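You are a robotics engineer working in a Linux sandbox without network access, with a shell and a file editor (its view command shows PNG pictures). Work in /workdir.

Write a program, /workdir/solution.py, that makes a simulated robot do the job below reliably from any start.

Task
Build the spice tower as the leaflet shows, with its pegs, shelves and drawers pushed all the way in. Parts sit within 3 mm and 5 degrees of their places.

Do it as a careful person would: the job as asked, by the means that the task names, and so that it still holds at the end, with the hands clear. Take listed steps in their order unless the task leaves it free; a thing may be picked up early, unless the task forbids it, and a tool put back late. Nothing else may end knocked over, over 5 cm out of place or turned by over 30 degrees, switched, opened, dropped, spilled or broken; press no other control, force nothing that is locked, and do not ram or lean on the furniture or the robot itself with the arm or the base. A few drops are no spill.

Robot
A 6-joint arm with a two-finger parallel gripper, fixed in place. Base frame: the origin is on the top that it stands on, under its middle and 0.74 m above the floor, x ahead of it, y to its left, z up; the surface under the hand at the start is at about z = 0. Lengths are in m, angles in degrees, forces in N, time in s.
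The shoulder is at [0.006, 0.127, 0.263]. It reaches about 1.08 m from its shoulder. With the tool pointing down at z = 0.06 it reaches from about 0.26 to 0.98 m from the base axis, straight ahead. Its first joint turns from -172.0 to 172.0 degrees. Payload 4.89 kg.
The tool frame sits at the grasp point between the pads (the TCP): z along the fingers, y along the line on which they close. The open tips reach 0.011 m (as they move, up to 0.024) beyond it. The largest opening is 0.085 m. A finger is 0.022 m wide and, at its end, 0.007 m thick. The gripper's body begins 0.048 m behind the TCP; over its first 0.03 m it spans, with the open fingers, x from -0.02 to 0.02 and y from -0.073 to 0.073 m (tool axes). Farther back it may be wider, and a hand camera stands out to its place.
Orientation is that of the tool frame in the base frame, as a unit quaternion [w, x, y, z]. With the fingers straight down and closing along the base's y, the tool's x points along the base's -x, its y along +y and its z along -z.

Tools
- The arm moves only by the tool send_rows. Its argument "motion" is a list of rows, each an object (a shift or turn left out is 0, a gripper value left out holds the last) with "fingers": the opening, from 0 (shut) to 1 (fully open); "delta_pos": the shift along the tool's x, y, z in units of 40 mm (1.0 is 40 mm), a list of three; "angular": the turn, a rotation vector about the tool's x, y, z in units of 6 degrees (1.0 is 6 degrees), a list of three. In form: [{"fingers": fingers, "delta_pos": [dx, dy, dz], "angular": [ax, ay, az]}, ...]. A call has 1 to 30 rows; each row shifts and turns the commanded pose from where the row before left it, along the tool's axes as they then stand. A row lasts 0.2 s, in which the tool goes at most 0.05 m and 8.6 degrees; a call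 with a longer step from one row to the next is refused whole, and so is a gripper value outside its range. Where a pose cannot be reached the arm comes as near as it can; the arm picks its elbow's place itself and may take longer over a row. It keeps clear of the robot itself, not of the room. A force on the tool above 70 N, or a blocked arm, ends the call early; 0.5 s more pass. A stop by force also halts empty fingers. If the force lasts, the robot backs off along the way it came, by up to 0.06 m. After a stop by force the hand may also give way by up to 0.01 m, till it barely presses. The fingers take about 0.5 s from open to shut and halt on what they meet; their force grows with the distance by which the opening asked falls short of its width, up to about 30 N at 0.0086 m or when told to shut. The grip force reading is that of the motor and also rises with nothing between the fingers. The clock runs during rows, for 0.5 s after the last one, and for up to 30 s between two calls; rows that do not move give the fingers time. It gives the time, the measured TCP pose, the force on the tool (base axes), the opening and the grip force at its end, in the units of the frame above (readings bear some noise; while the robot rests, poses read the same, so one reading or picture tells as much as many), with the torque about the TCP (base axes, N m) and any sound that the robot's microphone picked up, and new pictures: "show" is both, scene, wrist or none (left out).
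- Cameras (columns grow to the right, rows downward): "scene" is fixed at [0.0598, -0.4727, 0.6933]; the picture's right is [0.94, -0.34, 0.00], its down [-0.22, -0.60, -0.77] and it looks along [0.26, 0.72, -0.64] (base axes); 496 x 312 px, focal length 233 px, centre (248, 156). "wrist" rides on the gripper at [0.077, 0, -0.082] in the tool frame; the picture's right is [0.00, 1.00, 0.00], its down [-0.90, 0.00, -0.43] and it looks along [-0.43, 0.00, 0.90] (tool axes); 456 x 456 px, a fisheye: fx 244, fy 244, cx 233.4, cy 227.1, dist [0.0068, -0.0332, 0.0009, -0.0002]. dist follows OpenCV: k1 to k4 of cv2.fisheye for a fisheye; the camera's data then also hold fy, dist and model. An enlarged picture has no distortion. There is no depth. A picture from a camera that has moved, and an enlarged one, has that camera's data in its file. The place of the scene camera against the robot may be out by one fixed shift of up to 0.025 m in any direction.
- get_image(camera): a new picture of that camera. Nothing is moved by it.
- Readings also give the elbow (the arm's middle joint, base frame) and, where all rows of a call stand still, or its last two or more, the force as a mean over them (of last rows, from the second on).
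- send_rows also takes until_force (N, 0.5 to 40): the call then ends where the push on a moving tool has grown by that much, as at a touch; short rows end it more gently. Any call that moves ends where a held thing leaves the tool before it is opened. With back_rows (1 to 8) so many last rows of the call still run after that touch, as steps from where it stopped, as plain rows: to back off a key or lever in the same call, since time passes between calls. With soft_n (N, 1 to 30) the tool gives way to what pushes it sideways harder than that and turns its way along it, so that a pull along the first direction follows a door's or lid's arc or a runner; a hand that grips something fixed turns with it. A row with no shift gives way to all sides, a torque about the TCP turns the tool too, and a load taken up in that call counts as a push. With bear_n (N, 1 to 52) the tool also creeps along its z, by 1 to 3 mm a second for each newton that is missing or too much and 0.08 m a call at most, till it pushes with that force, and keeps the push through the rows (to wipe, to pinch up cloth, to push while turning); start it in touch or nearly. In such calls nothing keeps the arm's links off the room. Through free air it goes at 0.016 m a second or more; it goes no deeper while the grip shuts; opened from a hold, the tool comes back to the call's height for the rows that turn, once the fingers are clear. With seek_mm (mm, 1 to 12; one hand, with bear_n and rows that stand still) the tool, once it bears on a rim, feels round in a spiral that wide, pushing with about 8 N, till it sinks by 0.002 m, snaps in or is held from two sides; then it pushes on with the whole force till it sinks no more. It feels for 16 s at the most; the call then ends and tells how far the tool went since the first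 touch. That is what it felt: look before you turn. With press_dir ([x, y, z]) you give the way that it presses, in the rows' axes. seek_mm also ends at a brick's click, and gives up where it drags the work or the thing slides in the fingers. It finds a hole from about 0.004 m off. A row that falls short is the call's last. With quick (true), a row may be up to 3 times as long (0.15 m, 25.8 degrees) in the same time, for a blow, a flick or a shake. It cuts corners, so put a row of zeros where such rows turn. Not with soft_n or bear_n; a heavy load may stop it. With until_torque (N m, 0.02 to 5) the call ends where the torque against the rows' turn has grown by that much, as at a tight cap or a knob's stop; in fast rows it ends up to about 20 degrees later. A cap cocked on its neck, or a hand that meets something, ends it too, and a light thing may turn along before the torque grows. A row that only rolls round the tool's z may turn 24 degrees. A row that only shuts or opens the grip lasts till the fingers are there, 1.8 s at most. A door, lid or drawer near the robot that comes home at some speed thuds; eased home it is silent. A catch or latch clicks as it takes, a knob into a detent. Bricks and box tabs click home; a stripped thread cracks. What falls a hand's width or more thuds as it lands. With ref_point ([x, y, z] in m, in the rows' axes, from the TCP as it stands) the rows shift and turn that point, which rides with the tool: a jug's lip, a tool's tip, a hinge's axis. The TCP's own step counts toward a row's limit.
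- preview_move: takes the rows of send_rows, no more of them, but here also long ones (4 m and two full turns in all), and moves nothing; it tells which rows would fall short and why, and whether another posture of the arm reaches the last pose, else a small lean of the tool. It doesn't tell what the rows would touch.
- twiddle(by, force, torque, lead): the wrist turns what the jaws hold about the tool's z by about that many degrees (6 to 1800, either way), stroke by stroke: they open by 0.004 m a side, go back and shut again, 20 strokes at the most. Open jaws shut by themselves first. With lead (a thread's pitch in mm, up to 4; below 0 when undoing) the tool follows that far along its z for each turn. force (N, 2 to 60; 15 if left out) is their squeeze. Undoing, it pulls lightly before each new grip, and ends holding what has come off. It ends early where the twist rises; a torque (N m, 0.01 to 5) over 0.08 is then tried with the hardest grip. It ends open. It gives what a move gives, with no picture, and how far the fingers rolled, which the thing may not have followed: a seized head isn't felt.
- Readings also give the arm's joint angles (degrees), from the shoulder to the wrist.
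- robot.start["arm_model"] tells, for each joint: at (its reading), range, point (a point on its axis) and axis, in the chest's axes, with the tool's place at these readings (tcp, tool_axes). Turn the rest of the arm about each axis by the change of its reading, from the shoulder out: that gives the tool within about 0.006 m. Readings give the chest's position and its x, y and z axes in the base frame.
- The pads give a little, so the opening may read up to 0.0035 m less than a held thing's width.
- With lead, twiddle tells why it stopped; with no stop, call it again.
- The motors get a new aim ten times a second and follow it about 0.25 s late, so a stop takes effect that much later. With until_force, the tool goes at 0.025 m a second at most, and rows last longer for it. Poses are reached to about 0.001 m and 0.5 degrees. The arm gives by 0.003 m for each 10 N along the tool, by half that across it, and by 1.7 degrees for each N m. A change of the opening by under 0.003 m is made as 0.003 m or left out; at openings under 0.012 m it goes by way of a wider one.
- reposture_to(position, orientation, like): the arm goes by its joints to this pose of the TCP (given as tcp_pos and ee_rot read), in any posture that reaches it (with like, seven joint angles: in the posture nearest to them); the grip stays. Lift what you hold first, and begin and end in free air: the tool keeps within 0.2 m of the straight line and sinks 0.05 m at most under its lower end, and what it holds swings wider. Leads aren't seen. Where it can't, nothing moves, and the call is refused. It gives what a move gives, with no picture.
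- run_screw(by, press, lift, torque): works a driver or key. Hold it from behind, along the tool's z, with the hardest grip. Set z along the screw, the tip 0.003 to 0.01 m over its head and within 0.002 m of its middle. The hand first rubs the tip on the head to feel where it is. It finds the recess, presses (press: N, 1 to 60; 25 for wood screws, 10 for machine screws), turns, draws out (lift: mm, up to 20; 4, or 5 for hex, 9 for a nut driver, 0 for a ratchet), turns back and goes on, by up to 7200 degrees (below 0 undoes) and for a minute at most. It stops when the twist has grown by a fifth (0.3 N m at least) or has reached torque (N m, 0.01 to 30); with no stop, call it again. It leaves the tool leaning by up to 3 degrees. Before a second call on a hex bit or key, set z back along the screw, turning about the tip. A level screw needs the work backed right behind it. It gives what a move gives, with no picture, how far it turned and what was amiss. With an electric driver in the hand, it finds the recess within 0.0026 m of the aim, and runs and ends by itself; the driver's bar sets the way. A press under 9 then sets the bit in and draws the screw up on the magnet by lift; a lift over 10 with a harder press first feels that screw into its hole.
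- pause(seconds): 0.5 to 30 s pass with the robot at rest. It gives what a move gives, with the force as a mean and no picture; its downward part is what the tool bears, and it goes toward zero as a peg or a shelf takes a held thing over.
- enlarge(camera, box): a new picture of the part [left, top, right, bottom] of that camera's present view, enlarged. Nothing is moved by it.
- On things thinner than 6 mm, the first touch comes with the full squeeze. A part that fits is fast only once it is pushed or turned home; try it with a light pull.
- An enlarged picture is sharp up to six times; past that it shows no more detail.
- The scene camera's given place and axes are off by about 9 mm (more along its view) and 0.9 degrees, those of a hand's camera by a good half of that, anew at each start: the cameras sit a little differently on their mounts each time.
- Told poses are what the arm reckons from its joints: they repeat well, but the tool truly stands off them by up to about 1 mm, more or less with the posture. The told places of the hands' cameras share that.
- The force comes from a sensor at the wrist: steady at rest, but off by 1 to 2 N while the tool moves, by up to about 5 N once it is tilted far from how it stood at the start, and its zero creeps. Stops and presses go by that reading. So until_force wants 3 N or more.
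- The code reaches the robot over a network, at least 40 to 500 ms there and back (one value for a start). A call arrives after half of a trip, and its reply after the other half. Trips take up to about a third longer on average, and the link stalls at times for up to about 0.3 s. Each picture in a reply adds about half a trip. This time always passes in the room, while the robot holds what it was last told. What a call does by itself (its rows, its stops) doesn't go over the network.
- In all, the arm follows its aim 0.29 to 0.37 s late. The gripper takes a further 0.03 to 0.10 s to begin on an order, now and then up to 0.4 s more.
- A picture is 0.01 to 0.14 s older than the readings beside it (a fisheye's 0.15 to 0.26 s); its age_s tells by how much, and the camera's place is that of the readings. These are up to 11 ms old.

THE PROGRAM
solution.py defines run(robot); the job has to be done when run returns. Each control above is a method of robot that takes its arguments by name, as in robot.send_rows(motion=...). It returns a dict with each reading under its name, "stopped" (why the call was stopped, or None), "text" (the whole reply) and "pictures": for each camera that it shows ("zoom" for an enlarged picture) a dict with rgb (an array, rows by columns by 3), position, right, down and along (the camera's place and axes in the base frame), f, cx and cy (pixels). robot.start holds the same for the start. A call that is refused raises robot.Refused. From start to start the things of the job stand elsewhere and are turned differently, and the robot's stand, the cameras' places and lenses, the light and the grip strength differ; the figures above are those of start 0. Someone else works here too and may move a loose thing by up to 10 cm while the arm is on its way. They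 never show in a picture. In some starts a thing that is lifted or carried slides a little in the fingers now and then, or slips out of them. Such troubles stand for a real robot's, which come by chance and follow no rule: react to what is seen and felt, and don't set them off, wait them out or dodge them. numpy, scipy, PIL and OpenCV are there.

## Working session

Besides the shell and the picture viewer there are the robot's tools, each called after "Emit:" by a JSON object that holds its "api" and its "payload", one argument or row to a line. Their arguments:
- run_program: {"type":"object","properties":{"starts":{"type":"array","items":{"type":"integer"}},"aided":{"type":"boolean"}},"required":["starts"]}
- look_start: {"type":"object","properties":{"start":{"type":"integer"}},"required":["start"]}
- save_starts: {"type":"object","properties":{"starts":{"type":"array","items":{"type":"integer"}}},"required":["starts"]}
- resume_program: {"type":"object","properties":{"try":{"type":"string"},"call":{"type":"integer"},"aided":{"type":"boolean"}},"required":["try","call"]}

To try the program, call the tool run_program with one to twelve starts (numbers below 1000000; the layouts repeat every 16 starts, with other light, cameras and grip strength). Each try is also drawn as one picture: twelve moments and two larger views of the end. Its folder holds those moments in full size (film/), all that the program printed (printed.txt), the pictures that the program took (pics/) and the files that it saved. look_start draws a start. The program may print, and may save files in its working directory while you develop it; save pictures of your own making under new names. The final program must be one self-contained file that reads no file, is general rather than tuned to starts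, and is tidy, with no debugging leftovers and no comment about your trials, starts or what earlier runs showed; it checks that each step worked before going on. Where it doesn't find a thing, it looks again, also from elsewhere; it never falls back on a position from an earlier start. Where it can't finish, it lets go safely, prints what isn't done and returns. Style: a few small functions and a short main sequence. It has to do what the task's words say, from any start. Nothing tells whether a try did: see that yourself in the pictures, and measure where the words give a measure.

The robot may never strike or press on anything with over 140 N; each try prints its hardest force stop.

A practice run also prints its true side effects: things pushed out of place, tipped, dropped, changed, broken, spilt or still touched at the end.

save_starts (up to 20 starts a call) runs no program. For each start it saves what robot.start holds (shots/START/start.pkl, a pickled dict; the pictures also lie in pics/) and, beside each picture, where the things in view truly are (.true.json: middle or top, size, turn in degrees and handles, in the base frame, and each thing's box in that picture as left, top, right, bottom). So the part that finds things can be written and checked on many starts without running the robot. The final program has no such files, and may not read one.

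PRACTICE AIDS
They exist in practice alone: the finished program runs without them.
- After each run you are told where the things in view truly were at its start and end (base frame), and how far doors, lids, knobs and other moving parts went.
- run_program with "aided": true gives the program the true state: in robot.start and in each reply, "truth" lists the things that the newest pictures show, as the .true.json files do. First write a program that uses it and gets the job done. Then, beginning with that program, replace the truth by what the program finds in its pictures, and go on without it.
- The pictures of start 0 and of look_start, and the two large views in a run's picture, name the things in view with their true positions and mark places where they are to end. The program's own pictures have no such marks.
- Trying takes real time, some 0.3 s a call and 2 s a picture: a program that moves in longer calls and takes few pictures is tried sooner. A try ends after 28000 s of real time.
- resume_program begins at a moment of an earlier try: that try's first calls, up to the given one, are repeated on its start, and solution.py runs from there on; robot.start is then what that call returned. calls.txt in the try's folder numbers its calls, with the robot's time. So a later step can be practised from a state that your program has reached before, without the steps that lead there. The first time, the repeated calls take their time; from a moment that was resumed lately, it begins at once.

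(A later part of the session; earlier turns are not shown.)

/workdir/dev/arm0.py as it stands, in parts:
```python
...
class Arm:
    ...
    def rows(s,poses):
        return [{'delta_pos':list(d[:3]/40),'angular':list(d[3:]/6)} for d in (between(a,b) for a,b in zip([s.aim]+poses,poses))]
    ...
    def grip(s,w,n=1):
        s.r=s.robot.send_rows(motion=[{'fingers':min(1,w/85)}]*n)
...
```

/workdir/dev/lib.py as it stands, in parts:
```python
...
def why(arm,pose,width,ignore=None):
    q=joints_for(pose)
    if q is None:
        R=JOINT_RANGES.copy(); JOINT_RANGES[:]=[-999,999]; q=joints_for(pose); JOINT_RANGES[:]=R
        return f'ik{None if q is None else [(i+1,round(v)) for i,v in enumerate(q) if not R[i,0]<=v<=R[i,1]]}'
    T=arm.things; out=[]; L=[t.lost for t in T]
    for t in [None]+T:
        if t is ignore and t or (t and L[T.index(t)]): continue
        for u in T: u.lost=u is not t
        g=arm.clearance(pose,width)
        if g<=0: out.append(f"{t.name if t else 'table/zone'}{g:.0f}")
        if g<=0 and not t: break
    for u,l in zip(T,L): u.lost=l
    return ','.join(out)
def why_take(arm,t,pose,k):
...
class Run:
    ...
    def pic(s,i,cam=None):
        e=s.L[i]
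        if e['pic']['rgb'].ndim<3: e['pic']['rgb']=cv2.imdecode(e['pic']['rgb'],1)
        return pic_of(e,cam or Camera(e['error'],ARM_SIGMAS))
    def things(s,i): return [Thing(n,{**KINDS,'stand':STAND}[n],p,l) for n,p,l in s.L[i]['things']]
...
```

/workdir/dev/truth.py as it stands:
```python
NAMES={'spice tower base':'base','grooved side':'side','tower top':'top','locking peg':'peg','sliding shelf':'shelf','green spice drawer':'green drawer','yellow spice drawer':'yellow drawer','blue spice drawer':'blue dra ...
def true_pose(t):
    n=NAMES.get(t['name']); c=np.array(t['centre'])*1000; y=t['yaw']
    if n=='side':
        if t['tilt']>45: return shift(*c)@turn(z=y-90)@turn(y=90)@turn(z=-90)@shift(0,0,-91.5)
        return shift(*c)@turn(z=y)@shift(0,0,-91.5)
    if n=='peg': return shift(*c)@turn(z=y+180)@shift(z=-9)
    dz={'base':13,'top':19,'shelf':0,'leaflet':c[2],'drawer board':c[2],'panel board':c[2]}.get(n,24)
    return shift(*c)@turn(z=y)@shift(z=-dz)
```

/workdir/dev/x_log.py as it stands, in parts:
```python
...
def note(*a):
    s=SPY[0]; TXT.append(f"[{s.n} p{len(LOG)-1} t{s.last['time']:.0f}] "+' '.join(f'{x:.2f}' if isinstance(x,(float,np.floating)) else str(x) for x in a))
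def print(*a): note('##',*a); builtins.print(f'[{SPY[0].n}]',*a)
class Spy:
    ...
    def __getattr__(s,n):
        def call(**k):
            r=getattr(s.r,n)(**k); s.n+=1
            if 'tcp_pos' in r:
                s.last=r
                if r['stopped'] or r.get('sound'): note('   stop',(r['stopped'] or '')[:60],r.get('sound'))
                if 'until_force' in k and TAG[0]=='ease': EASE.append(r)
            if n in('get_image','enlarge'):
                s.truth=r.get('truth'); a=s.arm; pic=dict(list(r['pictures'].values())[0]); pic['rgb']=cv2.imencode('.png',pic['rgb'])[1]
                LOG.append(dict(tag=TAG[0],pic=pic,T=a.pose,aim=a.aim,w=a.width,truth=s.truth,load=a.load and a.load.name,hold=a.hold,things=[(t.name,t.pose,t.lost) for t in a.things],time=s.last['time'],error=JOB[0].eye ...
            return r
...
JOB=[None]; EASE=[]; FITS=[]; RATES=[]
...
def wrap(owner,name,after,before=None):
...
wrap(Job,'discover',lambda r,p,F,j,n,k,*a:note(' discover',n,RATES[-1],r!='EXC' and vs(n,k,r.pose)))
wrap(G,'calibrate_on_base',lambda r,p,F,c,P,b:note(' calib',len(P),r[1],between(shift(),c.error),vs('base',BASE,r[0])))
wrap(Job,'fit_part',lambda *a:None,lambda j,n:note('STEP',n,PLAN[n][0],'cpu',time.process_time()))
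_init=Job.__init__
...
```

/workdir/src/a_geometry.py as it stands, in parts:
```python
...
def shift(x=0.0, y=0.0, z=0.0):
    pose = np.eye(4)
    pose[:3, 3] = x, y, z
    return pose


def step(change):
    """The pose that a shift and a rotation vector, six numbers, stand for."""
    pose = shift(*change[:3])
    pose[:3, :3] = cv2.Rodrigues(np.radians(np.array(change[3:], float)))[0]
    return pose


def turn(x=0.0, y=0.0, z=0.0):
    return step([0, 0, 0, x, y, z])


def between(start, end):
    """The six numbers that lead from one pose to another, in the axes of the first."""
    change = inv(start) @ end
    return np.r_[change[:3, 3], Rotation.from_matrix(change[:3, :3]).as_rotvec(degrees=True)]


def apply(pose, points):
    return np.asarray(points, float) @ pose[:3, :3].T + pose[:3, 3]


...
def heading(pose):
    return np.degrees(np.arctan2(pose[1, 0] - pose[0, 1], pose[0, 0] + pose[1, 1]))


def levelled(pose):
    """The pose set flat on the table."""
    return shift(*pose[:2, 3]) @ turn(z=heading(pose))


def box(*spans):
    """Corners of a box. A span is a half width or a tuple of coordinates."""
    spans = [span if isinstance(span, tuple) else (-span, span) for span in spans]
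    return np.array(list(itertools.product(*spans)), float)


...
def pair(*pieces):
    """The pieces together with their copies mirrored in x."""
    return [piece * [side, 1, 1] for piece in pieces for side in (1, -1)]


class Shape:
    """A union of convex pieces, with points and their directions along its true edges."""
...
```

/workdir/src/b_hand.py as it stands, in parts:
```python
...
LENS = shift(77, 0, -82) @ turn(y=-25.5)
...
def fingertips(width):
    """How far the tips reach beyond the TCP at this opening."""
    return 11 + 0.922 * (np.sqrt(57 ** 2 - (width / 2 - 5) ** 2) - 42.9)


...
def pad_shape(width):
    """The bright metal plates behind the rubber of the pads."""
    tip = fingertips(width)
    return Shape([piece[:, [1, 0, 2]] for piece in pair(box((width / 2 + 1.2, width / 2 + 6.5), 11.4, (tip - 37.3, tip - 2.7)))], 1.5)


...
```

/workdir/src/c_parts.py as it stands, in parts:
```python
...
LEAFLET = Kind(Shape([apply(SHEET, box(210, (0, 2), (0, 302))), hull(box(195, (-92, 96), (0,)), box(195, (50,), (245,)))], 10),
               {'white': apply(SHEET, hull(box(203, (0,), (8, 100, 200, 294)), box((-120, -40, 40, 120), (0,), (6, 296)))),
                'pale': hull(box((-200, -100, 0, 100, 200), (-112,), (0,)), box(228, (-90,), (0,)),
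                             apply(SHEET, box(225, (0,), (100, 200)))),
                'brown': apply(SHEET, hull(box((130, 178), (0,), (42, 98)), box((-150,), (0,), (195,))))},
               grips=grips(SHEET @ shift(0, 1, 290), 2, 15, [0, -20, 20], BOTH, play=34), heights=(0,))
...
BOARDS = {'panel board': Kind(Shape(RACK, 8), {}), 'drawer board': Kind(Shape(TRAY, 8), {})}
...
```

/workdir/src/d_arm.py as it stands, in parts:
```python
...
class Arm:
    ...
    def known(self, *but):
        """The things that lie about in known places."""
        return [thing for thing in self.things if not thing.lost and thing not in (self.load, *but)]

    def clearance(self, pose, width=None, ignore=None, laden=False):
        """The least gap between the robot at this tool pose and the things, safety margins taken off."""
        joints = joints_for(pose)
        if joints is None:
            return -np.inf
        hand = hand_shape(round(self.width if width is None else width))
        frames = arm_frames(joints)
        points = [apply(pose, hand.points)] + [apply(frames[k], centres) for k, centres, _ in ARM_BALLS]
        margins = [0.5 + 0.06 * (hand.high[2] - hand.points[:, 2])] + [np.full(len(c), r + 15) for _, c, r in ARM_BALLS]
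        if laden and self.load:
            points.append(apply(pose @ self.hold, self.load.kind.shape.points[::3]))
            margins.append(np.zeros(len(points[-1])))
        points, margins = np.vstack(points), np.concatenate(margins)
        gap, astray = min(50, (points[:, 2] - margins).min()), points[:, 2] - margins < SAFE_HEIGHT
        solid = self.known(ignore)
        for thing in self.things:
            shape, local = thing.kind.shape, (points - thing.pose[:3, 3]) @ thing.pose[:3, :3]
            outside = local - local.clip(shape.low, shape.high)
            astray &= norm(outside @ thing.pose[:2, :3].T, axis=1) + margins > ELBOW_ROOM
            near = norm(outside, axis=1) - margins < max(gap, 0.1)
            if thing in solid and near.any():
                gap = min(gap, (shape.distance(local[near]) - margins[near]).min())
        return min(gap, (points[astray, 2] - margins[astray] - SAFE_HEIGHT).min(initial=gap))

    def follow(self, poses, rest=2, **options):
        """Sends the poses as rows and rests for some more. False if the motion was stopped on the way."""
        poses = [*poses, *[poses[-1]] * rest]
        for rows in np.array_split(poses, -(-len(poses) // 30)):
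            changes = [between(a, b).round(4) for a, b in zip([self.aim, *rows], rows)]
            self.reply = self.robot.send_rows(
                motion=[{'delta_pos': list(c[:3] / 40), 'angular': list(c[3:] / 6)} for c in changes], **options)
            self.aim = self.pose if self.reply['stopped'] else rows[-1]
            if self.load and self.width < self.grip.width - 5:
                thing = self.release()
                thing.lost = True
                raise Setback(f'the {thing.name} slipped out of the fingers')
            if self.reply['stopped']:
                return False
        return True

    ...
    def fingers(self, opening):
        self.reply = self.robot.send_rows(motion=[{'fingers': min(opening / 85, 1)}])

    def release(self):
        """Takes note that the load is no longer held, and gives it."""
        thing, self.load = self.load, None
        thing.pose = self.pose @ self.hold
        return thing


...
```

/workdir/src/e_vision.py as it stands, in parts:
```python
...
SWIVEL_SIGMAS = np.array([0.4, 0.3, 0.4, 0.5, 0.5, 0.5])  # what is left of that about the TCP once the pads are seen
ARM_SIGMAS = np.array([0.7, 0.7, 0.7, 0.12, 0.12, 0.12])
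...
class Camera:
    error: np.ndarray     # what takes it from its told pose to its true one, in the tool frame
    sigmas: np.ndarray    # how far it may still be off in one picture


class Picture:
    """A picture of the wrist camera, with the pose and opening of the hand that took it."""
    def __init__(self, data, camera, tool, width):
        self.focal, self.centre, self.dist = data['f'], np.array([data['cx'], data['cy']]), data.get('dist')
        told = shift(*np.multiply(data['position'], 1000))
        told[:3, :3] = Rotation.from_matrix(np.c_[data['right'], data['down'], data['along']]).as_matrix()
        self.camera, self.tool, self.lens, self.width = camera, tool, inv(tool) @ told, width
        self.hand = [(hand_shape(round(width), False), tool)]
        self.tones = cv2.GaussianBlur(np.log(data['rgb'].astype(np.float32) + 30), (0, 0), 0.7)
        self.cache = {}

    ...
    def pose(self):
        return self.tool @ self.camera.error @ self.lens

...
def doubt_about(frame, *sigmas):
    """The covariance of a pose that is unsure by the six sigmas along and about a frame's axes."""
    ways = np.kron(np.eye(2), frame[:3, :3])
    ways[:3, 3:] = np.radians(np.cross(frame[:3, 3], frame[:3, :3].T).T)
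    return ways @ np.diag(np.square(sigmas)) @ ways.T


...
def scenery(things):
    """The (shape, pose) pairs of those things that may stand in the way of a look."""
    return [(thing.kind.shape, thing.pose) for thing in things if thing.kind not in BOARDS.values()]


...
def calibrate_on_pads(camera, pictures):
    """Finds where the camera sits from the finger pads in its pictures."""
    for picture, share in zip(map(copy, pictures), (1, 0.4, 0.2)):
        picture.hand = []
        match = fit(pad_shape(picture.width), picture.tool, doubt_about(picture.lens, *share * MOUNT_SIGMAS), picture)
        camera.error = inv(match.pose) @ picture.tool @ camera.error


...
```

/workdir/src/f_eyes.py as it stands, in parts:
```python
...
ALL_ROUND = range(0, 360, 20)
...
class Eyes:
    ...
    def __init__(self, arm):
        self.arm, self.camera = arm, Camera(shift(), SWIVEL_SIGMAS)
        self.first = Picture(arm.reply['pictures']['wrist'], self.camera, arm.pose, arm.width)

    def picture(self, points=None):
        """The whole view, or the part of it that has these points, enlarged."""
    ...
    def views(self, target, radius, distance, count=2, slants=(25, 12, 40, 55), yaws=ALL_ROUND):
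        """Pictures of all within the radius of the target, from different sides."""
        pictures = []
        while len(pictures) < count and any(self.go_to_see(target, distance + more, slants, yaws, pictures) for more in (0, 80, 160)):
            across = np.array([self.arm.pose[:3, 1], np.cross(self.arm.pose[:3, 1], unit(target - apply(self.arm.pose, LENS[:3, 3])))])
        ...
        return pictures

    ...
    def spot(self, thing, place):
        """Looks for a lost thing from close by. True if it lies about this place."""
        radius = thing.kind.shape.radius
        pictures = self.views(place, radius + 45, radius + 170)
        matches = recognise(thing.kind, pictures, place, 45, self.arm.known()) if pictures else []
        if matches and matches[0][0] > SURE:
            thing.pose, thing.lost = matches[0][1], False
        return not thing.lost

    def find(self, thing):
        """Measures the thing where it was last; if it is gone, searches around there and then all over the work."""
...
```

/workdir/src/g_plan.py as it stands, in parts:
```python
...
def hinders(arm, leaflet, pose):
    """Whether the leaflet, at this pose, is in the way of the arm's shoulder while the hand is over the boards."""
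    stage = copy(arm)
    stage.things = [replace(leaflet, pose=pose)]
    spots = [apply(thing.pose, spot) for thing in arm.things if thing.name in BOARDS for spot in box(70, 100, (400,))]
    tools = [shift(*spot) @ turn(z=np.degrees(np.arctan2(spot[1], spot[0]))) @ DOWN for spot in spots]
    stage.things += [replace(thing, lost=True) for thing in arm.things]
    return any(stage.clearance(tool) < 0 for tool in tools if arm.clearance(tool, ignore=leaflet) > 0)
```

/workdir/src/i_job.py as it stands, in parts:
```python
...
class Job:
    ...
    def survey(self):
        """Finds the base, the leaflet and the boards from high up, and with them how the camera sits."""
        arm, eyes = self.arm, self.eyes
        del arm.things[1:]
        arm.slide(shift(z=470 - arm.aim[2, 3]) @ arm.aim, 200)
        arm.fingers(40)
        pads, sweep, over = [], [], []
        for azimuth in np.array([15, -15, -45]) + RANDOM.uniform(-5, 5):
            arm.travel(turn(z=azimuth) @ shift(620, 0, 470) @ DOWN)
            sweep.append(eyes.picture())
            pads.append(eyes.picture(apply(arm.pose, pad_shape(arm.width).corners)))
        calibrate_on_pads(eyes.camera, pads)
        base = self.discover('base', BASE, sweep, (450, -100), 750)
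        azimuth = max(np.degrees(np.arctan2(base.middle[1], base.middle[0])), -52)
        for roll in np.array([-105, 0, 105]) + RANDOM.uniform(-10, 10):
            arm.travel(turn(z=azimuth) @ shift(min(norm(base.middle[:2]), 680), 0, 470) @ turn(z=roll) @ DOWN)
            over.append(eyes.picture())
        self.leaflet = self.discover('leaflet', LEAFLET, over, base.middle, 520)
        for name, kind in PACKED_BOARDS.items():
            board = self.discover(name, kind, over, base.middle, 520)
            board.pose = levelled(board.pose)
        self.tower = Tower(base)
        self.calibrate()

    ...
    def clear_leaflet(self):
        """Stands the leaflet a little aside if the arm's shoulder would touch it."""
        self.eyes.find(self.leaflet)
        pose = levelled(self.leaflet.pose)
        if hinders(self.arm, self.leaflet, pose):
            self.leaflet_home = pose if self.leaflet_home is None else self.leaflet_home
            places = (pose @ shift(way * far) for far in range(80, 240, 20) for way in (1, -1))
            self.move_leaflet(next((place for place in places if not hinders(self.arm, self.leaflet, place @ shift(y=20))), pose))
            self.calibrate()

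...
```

```bash
cd /workdir && cat > dev/w12.py <<'EOF'
exec(open('/workdir/dev/lib.py').read())
def told(d):
    t=shift(*np.multiply(d['position'],1000)); t[:3,:3]=Rotation.from_matrix(np.c_[d['right'],d['down'],d['along']]).as_matrix(); return t
for r in ('015_start4','015_start9','013_start4','013_start14','014_start32','014_start33'):
    L=Run(r).L
    A=[(e['T'],told(e['pic'])) for e in L if 'pic' in e]
    lens=inv(A[0][0])@A[0][1]
    for name,n in (('const',6),('world shift',9),('world pose',12)):
        def res(x):
            x=np.r_[x,np.zeros(12-len(x))]
            return np.array([between(step(x[6:])@T@lens@step(x[:6]),C) for T,C in A])
        o=least_squares(lambda x:(res(x)*[1,1,1,3,3,3]).ravel(),np.zeros(n))
        print(r,len(A),name,res(o.x).std(0),o.x[6:], (lens@step(o.x[:6]))[:3,3])
print(L[0]['pic']['position'],L[0]['pic']['right'])
EOF
python3 dev/w12.py
```

```text
015_start4 409 const [0.47 0.44 0.34 0.06 0.05 0.05] [] [ 77.09   0.15 -80.37]
015_start4 409 world shift [0.18 0.17 0.16 0.06 0.05 0.05] [ 0.51  0.39 -1.16] [ 76.9    0.   -81.49]
015_start4 409 world pose [0.19 0.17 0.17 0.05 0.05 0.05] [ 0.59  0.44 -1.2   0.01 -0.01 -0.  ] [ 76.89   0.   -81.53]
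015_start9 325 const [0.43 0.36 0.26 0.06 0.06 0.05] [] [ 77.    -0.06 -80.48]
015_start9 325 world shift [0.18 0.18 0.15 0.06 0.06 0.05] [ 0.25 -0.49 -0.95] [ 76.9   -0.01 -81.43]
015_start9 325 world pose [0.18 0.19 0.16 0.05 0.05 0.05] [ 0.4  -0.43 -1.17  0.01 -0.03  0.  ] [ 76.9   -0.01 -81.46]
013_start4 103 const [0.49 0.44 0.42 0.06 0.06 0.05] [] [ 77.07   0.04 -80.41]
013_start4 103 world shift [0.2  0.2  0.18 0.06 0.06 0.05] [ 0.49  0.42 -1.1 ] [ 76.93  -0.04 -81.46]
013_start4 103 world pose [0.2  0.2  0.18 0.05 0.05 0.04] [ 0.61  0.61 -0.88  0.04 -0.01 -0.01] [ 76.94  -0.07 -81.48]
013_start14 106 const [0.44 0.41 0.37 0.05 0.05 0.05] [] [ 77.17   0.19 -80.73]
013_start14 106 world shift [0.18 0.19 0.19 0.05 0.05 0.05] [-0.22  0.5  -0.98] [ 76.82  -0.03 -81.57]
013_start14 106 world pose [0.18 0.19 0.19 0.05 0.05 0.05] [-0.11  0.63 -0.88  0.01 -0.   -0.01] [ 76.83  -0.06 -81.56]
014_start32 16 const [0.45 0.35 0.24 0.11 0.09 0.07] [] [ 76.79   0.11 -80.51]
014_start32 16 world shift [0.18 0.17 0.16 0.11 0.09 0.07] [ 0.59 -0.04 -0.77] [ 76.93   0.01 -81.29]
014_start32 16 world pose [0.2  0.17 0.2  0.08 0.06 0.06] [ 0.54  0.37 -0.68  0.05  0.01 -0.01] [ 76.97   0.01 -81.24]
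014_start33 16 const [0.38 0.34 0.25 0.11 0.1  0.07] [] [ 76.89   0.22 -80.53]
014_start33 16 world shift [0.2  0.11 0.12 0.11 0.1  0.07] [ 0.53  0.12 -0.85] [ 76.83   0.   -81.37]
014_start33 16 world pose [0.2  0.11 0.21 0.09 0.08 0.06] [ 0.55 -0.13 -1.13 -0.04  0.01 -0.01] [ 76.85   0.01 -81.4 ]
[0.52 0.14 0.55] [-0.26  0.97 -0.  ]
```

```bash
cd /workdir && python3 - <<'EOF'
import re
def sub(f,a,b,n=1):
    s=open(f).read(); assert a in s,(f,a); open(f,'w').write(s.replace(a,b) if n==0 else s.replace(a,b,n))
# pads
sub('src/b_hand.py','''    """The bright metal plates behind the rubber of the pads."""
    tip = fingertips(width)
    return Shape([piece[:, [1, 0, 2]] for piece in pair(box((width / 2 + 1.2, width / 2 + 6.5), 11.4, (tip - 37.3, tip - 2.7)))], 1.5)''',
'''    """The faces that the bright plates behind the pads' rubber turn to the camera."""
    tip = fingertips(width)
    face = box((width / 2 + 1.3, width / 2 + 6.5), (11.1, 11.3), (tip - 37, tip - 2.9))
    return Shape([piece[:, [1, 0, 2]] for piece in pair(face)], 1)''')
# arm
sub('src/d_arm.py','''        solid = self.known(ignore)
''','')
sub('src/d_arm.py','if thing in solid and near.any():','if thing not in (self.load, ignore) and near.any():')
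sub('src/d_arm.py','''            self.aim = self.pose if self.reply['stopped'] else rows[-1]
            if self.load and self.width < self.grip.width - 5:
                thing = self.release()
                thing.lost = True
''','''            error = between(rows[-1], self.pose)    # rows add up unseen, so the reckoned aim is drawn to the readings
            self.aim = rows[-1] @ step(error * (1 if self.reply['stopped'] or norm(error) > 1.2 else 0.4))
            if self.load and self.width < self.grip.width - 5:
                thing = self.release()
                thing.pose = shift(z=-apply(thing.pose, thing.kind.shape.corners)[:, 2].min()) @ thing.pose
                thing.lost = True
''')
# vision
sub('src/e_vision.py','''    error: np.ndarray     # what takes it from its told pose to its true one, in the tool frame
''','''    lens: np.ndarray      # its pose in the tool frame
''')
sub('src/e_vision.py','''        told = shift(*np.multiply(data['position'], 1000))
        told[:3, :3] = Rotation.from_matrix(np.c_[data['right'], data['down'], data['along']]).as_matrix()
        self.camera, self.tool, self.lens, self.width = camera, tool, inv(tool) @ told, width
''','''        self.camera, self.tool, self.width = camera, tool, width
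''')
sub('src/e_vision.py','return self.tool @ self.camera.error @ self.lens','return self.tool @ self.camera.lens')
sub('src/e_vision.py','if thing.kind not in BOARDS.values()]','if thing.name not in BOARDS]')
sub('src/e_vision.py','doubt_about(picture.lens,','doubt_about(camera.lens,')
sub('src/e_vision.py','camera.error','camera.lens',0)
sub('src/f_eyes.py','''        self.arm, self.camera = arm, Camera(shift(), SWIVEL_SIGMAS)
        self.first = Picture(arm.reply['pictures']['wrist'], self.camera, arm.pose, arm.width)
''','''        data = arm.reply['pictures']['wrist']
        told = shift(*np.multiply(data['position'], 1000))
        told[:3, :3] = Rotation.from_matrix(np.c_[data['right'], data['down'], data['along']]).as_matrix()
        self.arm, self.camera = arm, Camera(inv(arm.pose) @ told, SWIVEL_SIGMAS)
        self.first = Picture(data, self.camera, arm.pose, arm.width)
''')
sub('src/f_eyes.py','''        pictures = self.views(place, radius + 45, radius + 170)
''','''        yaws = heading(thing.pose) + 90 + np.arange(-60, 61, 20) if thing.kind is LEAFLET else ALL_ROUND
        pictures = self.views(place, radius + 45, radius + 170, yaws=yaws)
''')
sub('src/g_plan.py','''    stage.things = [replace(leaflet, pose=pose)]
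''','''    stage.things = [replace(thing, pose=pose) if thing is leaflet else thing for thing in arm.things]
''')
sub('src/g_plan.py','''    stage.things += [replace(thing, lost=True) for thing in arm.things]
''','')
sub('src/i_job.py','''        arm.fingers(40)
        pads, sweep, over = [], [], []
''','''        sweep, over = [], []
''')
sub('src/i_job.py','''            pads.append(eyes.picture(apply(arm.pose, pad_shape(arm.width).corners)))
        calibrate_on_pads(eyes.camera, pads)
''','''        calibrate_on_pads(eyes.camera, sweep)
''')
sub('src/i_job.py','''        self.eyes.find(self.leaflet)
        pose = levelled(self.leaflet.pose)
''','''        if self.leaflet.lost:
            self.eyes.find(self.leaflet)
        pose = levelled(self.leaflet.pose)
''')
sub('dev/x_log.py','error=JOB[0].eyes.camera.error','lens=JOB[0].eyes.camera.lens')
sub('dev/x_log.py','between(shift(),c.error)','between(shift(),c.lens@inv(LENS@turn(z=90)))')
sub('dev/x_log.py',"wrap(Job,'fit_part'","wrap(G,'calibrate_on_pads',lambda r,p,F,c,P:note(' pads',F,between(shift(),c.lens@inv(LENS@turn(z=90)))))\nwrap(Job,'fit_part'")
sub('dev/lib.py',"Camera(e['error'],ARM_SIGMAS)","Camera(e['lens'] if 'lens' in e else e['error']@LENS@turn(z=90),ARM_SIGMAS)")
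sub('dev/lib.py','''    T=arm.things; out=[]; L=[t.lost for t in T]
    for t in [None]+T:
        if t is ignore and t or (t and L[T.index(t)]): continue
        for u in T: u.lost=u is not t
        g=arm.clearance(pose,width)
        if g<=0: out.append(f"{t.name if t else 'table/zone'}{g:.0f}")
        if g<=0 and not t: break
    for u,l in zip(T,L): u.lost=l
    return ','.join(out)''','''    g=arm.clearance(pose,width,ignore)
    if g>0: return ''
    T=arm.things; out=[]; H=globals()['SAFE_HEIGHT']; globals()['SAFE_HEIGHT']=-1e4
    for t in [None]+T:
        if t is ignore and t: continue
        arm.things=[t] if t else []
        h=arm.clearance(pose,width)
        if h<=0: out.append(f"{t.name if t else 'table'}{h:.0f}")
        if h<=0 and not t: break
    arm.things=T; globals()['SAFE_HEIGHT']=H
    return ','.join(out) or f'zone{g:.0f}' ''')
EOF
dev/build.sh dev/x_log.py
```

```text
1474 solution.py
```

Emit:
{"api": "run_program", "payload": {
  "starts": [4,9],
  "aided": true
}}

```text
start 4: the program ran to its end; ended at 1585 s after 809 calls; force stops 0; side effects: none; picture: runs/017_start4/film.png
truly, at the start (base frame, m): spice tower base middle [0.461, -0.468, 0.013], turned 130.0 degrees; grooved side middle [0.21, -0.388, 0.051], turned 90.0 degrees; locking peg middle [0.234, -0.515, 0.017], turned 21.0 degrees; sliding shelf middle [0.658, -0.374, 0.024], turned 3.0 degrees; grooved side middle [0.21, -0.44, 0.051], turned 90.0 degrees; locking peg middle [0.328, -0.554, 0.017], turned -63.0 degrees; sliding shelf middle [0.768, -0.368, 0.024], turned 3.0 degrees; tower top middle [0.146, -0.582, 0.027], turned -87.0 degrees; green spice drawer middle [0.721, -0.507, 0.032], turned 3.0 degrees; yellow spice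 drawer middle [0.885, -0.484, 0.028], turned 77.0 degrees; blue spice drawer middle [0.633, -0.512, 0.032], turned 3.0 degrees; lid middle [-0.26, -0.45, 0.27], turned -180.0 degrees; tower panel board middle [0.21, -0.48, 0.012], turned 0.0 degrees; water bottle middle [-0.26, -0.45, 0.167], turned -180.0 degrees
truly, at the end (base frame, m): spice tower base middle [0.459, -0.467, 0.013], turned 130.0 degrees; grooved side middle [0.438, -0.441, 0.118], turned 130.0 degrees; locking peg middle [0.435, -0.439, 0.209], turned 130.0 degrees; sliding shelf middle [0.463, -0.464, 0.137], turned 130.0 degrees; grooved side middle [0.48, -0.492, 0.118], turned -50.0 degrees; locking peg middle [0.482, -0.495, 0.209], turned -50.0 degrees; sliding shelf middle [0.463, -0.464, 0.079], turned 130.0 degrees; tower top middle [0.459, -0.467, 0.209], turned 130.0 degrees; green spice drawer middle [0.471, -0.458, 0.05], turned 130.0 degrees; yellow spice drawer middle [0.471, -0.458, 0.107], turned 130.0 degrees; blue spice drawer middle [0.471, -0.458, 0.165], turned 130.0 degrees; spice tower leaflet middle [0.464, -0.171, 0.133], turned 8.0 degrees; tower drawer board middle [0.717, -0.444, 0.01], turned 3.0 degrees
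[113] Setback: the blue drawer is nowhere to be seen.
[428] Setback: the shelf does not go in.
[472] Setback: the shelf does not go in.
[483] Setback: the shelf is not where it was.
[549] Setback: the green drawer is not where it was.
[808] The tower is built.

start 9: the program ran to its end; ended at 431 s after 143 calls; force stops 0; side effects: none; picture: runs/017_start9/film.png
truly, at the start (base frame, m): spice tower base middle [0.386, -0.461, 0.013], turned 81.0 degrees; grooved side middle [0.388, -0.69, 0.051], turned 180.0 degrees; locking peg middle [0.509, -0.535, 0.007], turned -54.0 degrees; sliding shelf middle [0.384, -0.26, 0.024], turned 92.0 degrees; grooved side middle [0.44, -0.69, 0.051], turned 180.0 degrees; locking peg middle [0.515, -0.626, 0.017], turned -128.0 degrees; sliding shelf middle [0.38, -0.15, 0.024], turned 92.0 degrees; tower top middle [0.54, -0.74, 0.027], turned 90.0 degrees; green spice drawer middle [0.518, -0.2, 0.032], turned 92.0 degrees; yellow spice drawer middle [0.499, -0.017, 0.024], turned -88.0 degrees; blue spice drawer middle [0.521, -0.288, 0.032], turned 92.0 degrees; tower drawer board middle [0.455, -0.203, 0.01], turned 92.0 degrees
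truly, at the end (base frame, m): spice tower base middle [0.386, -0.461, 0.013], turned 81.0 degrees; grooved side middle [0.388, -0.69, 0.051], turned 180.0 degrees; locking peg middle [0.509, -0.535, 0.007], turned -54.0 degrees; sliding shelf middle [0.384, -0.26, 0.024], turned 92.0 degrees; grooved side middle [0.44, -0.69, 0.051], turned 180.0 degrees; locking peg middle [0.515, -0.626, 0.017], turned -128.0 degrees; sliding shelf middle [0.38, -0.15, 0.024], turned 92.0 degrees; tower top middle [0.54, -0.74, 0.027], turned 90.0 degrees; green spice drawer middle [0.518, -0.2, 0.032], turned 92.0 degrees; yellow spice drawer middle [0.499, -0.017, 0.024], turned -88.0 degrees; blue spice drawer middle [0.521, -0.288, 0.032], turned 92.0 degrees; spice tower leaflet middle [0.175, -0.486, 0.133], turned 84.0 degrees
[101] Setback: there is no site at which the arm can build the tower.
[109] Setback: there is no site at which the arm can build the tower.
[117] Setback: there is no site at which the arm can build the tower.
[125] Setback: there is no site at which the arm can build the tower.
[133] Setback: there is no site at which the arm can build the tower.
[142] Setback: there is no site at which the arm can build the tower.
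[142] Not done: side, side, top, peg, peg, shelf, shelf, green drawer, yellow drawer, blue drawer
```

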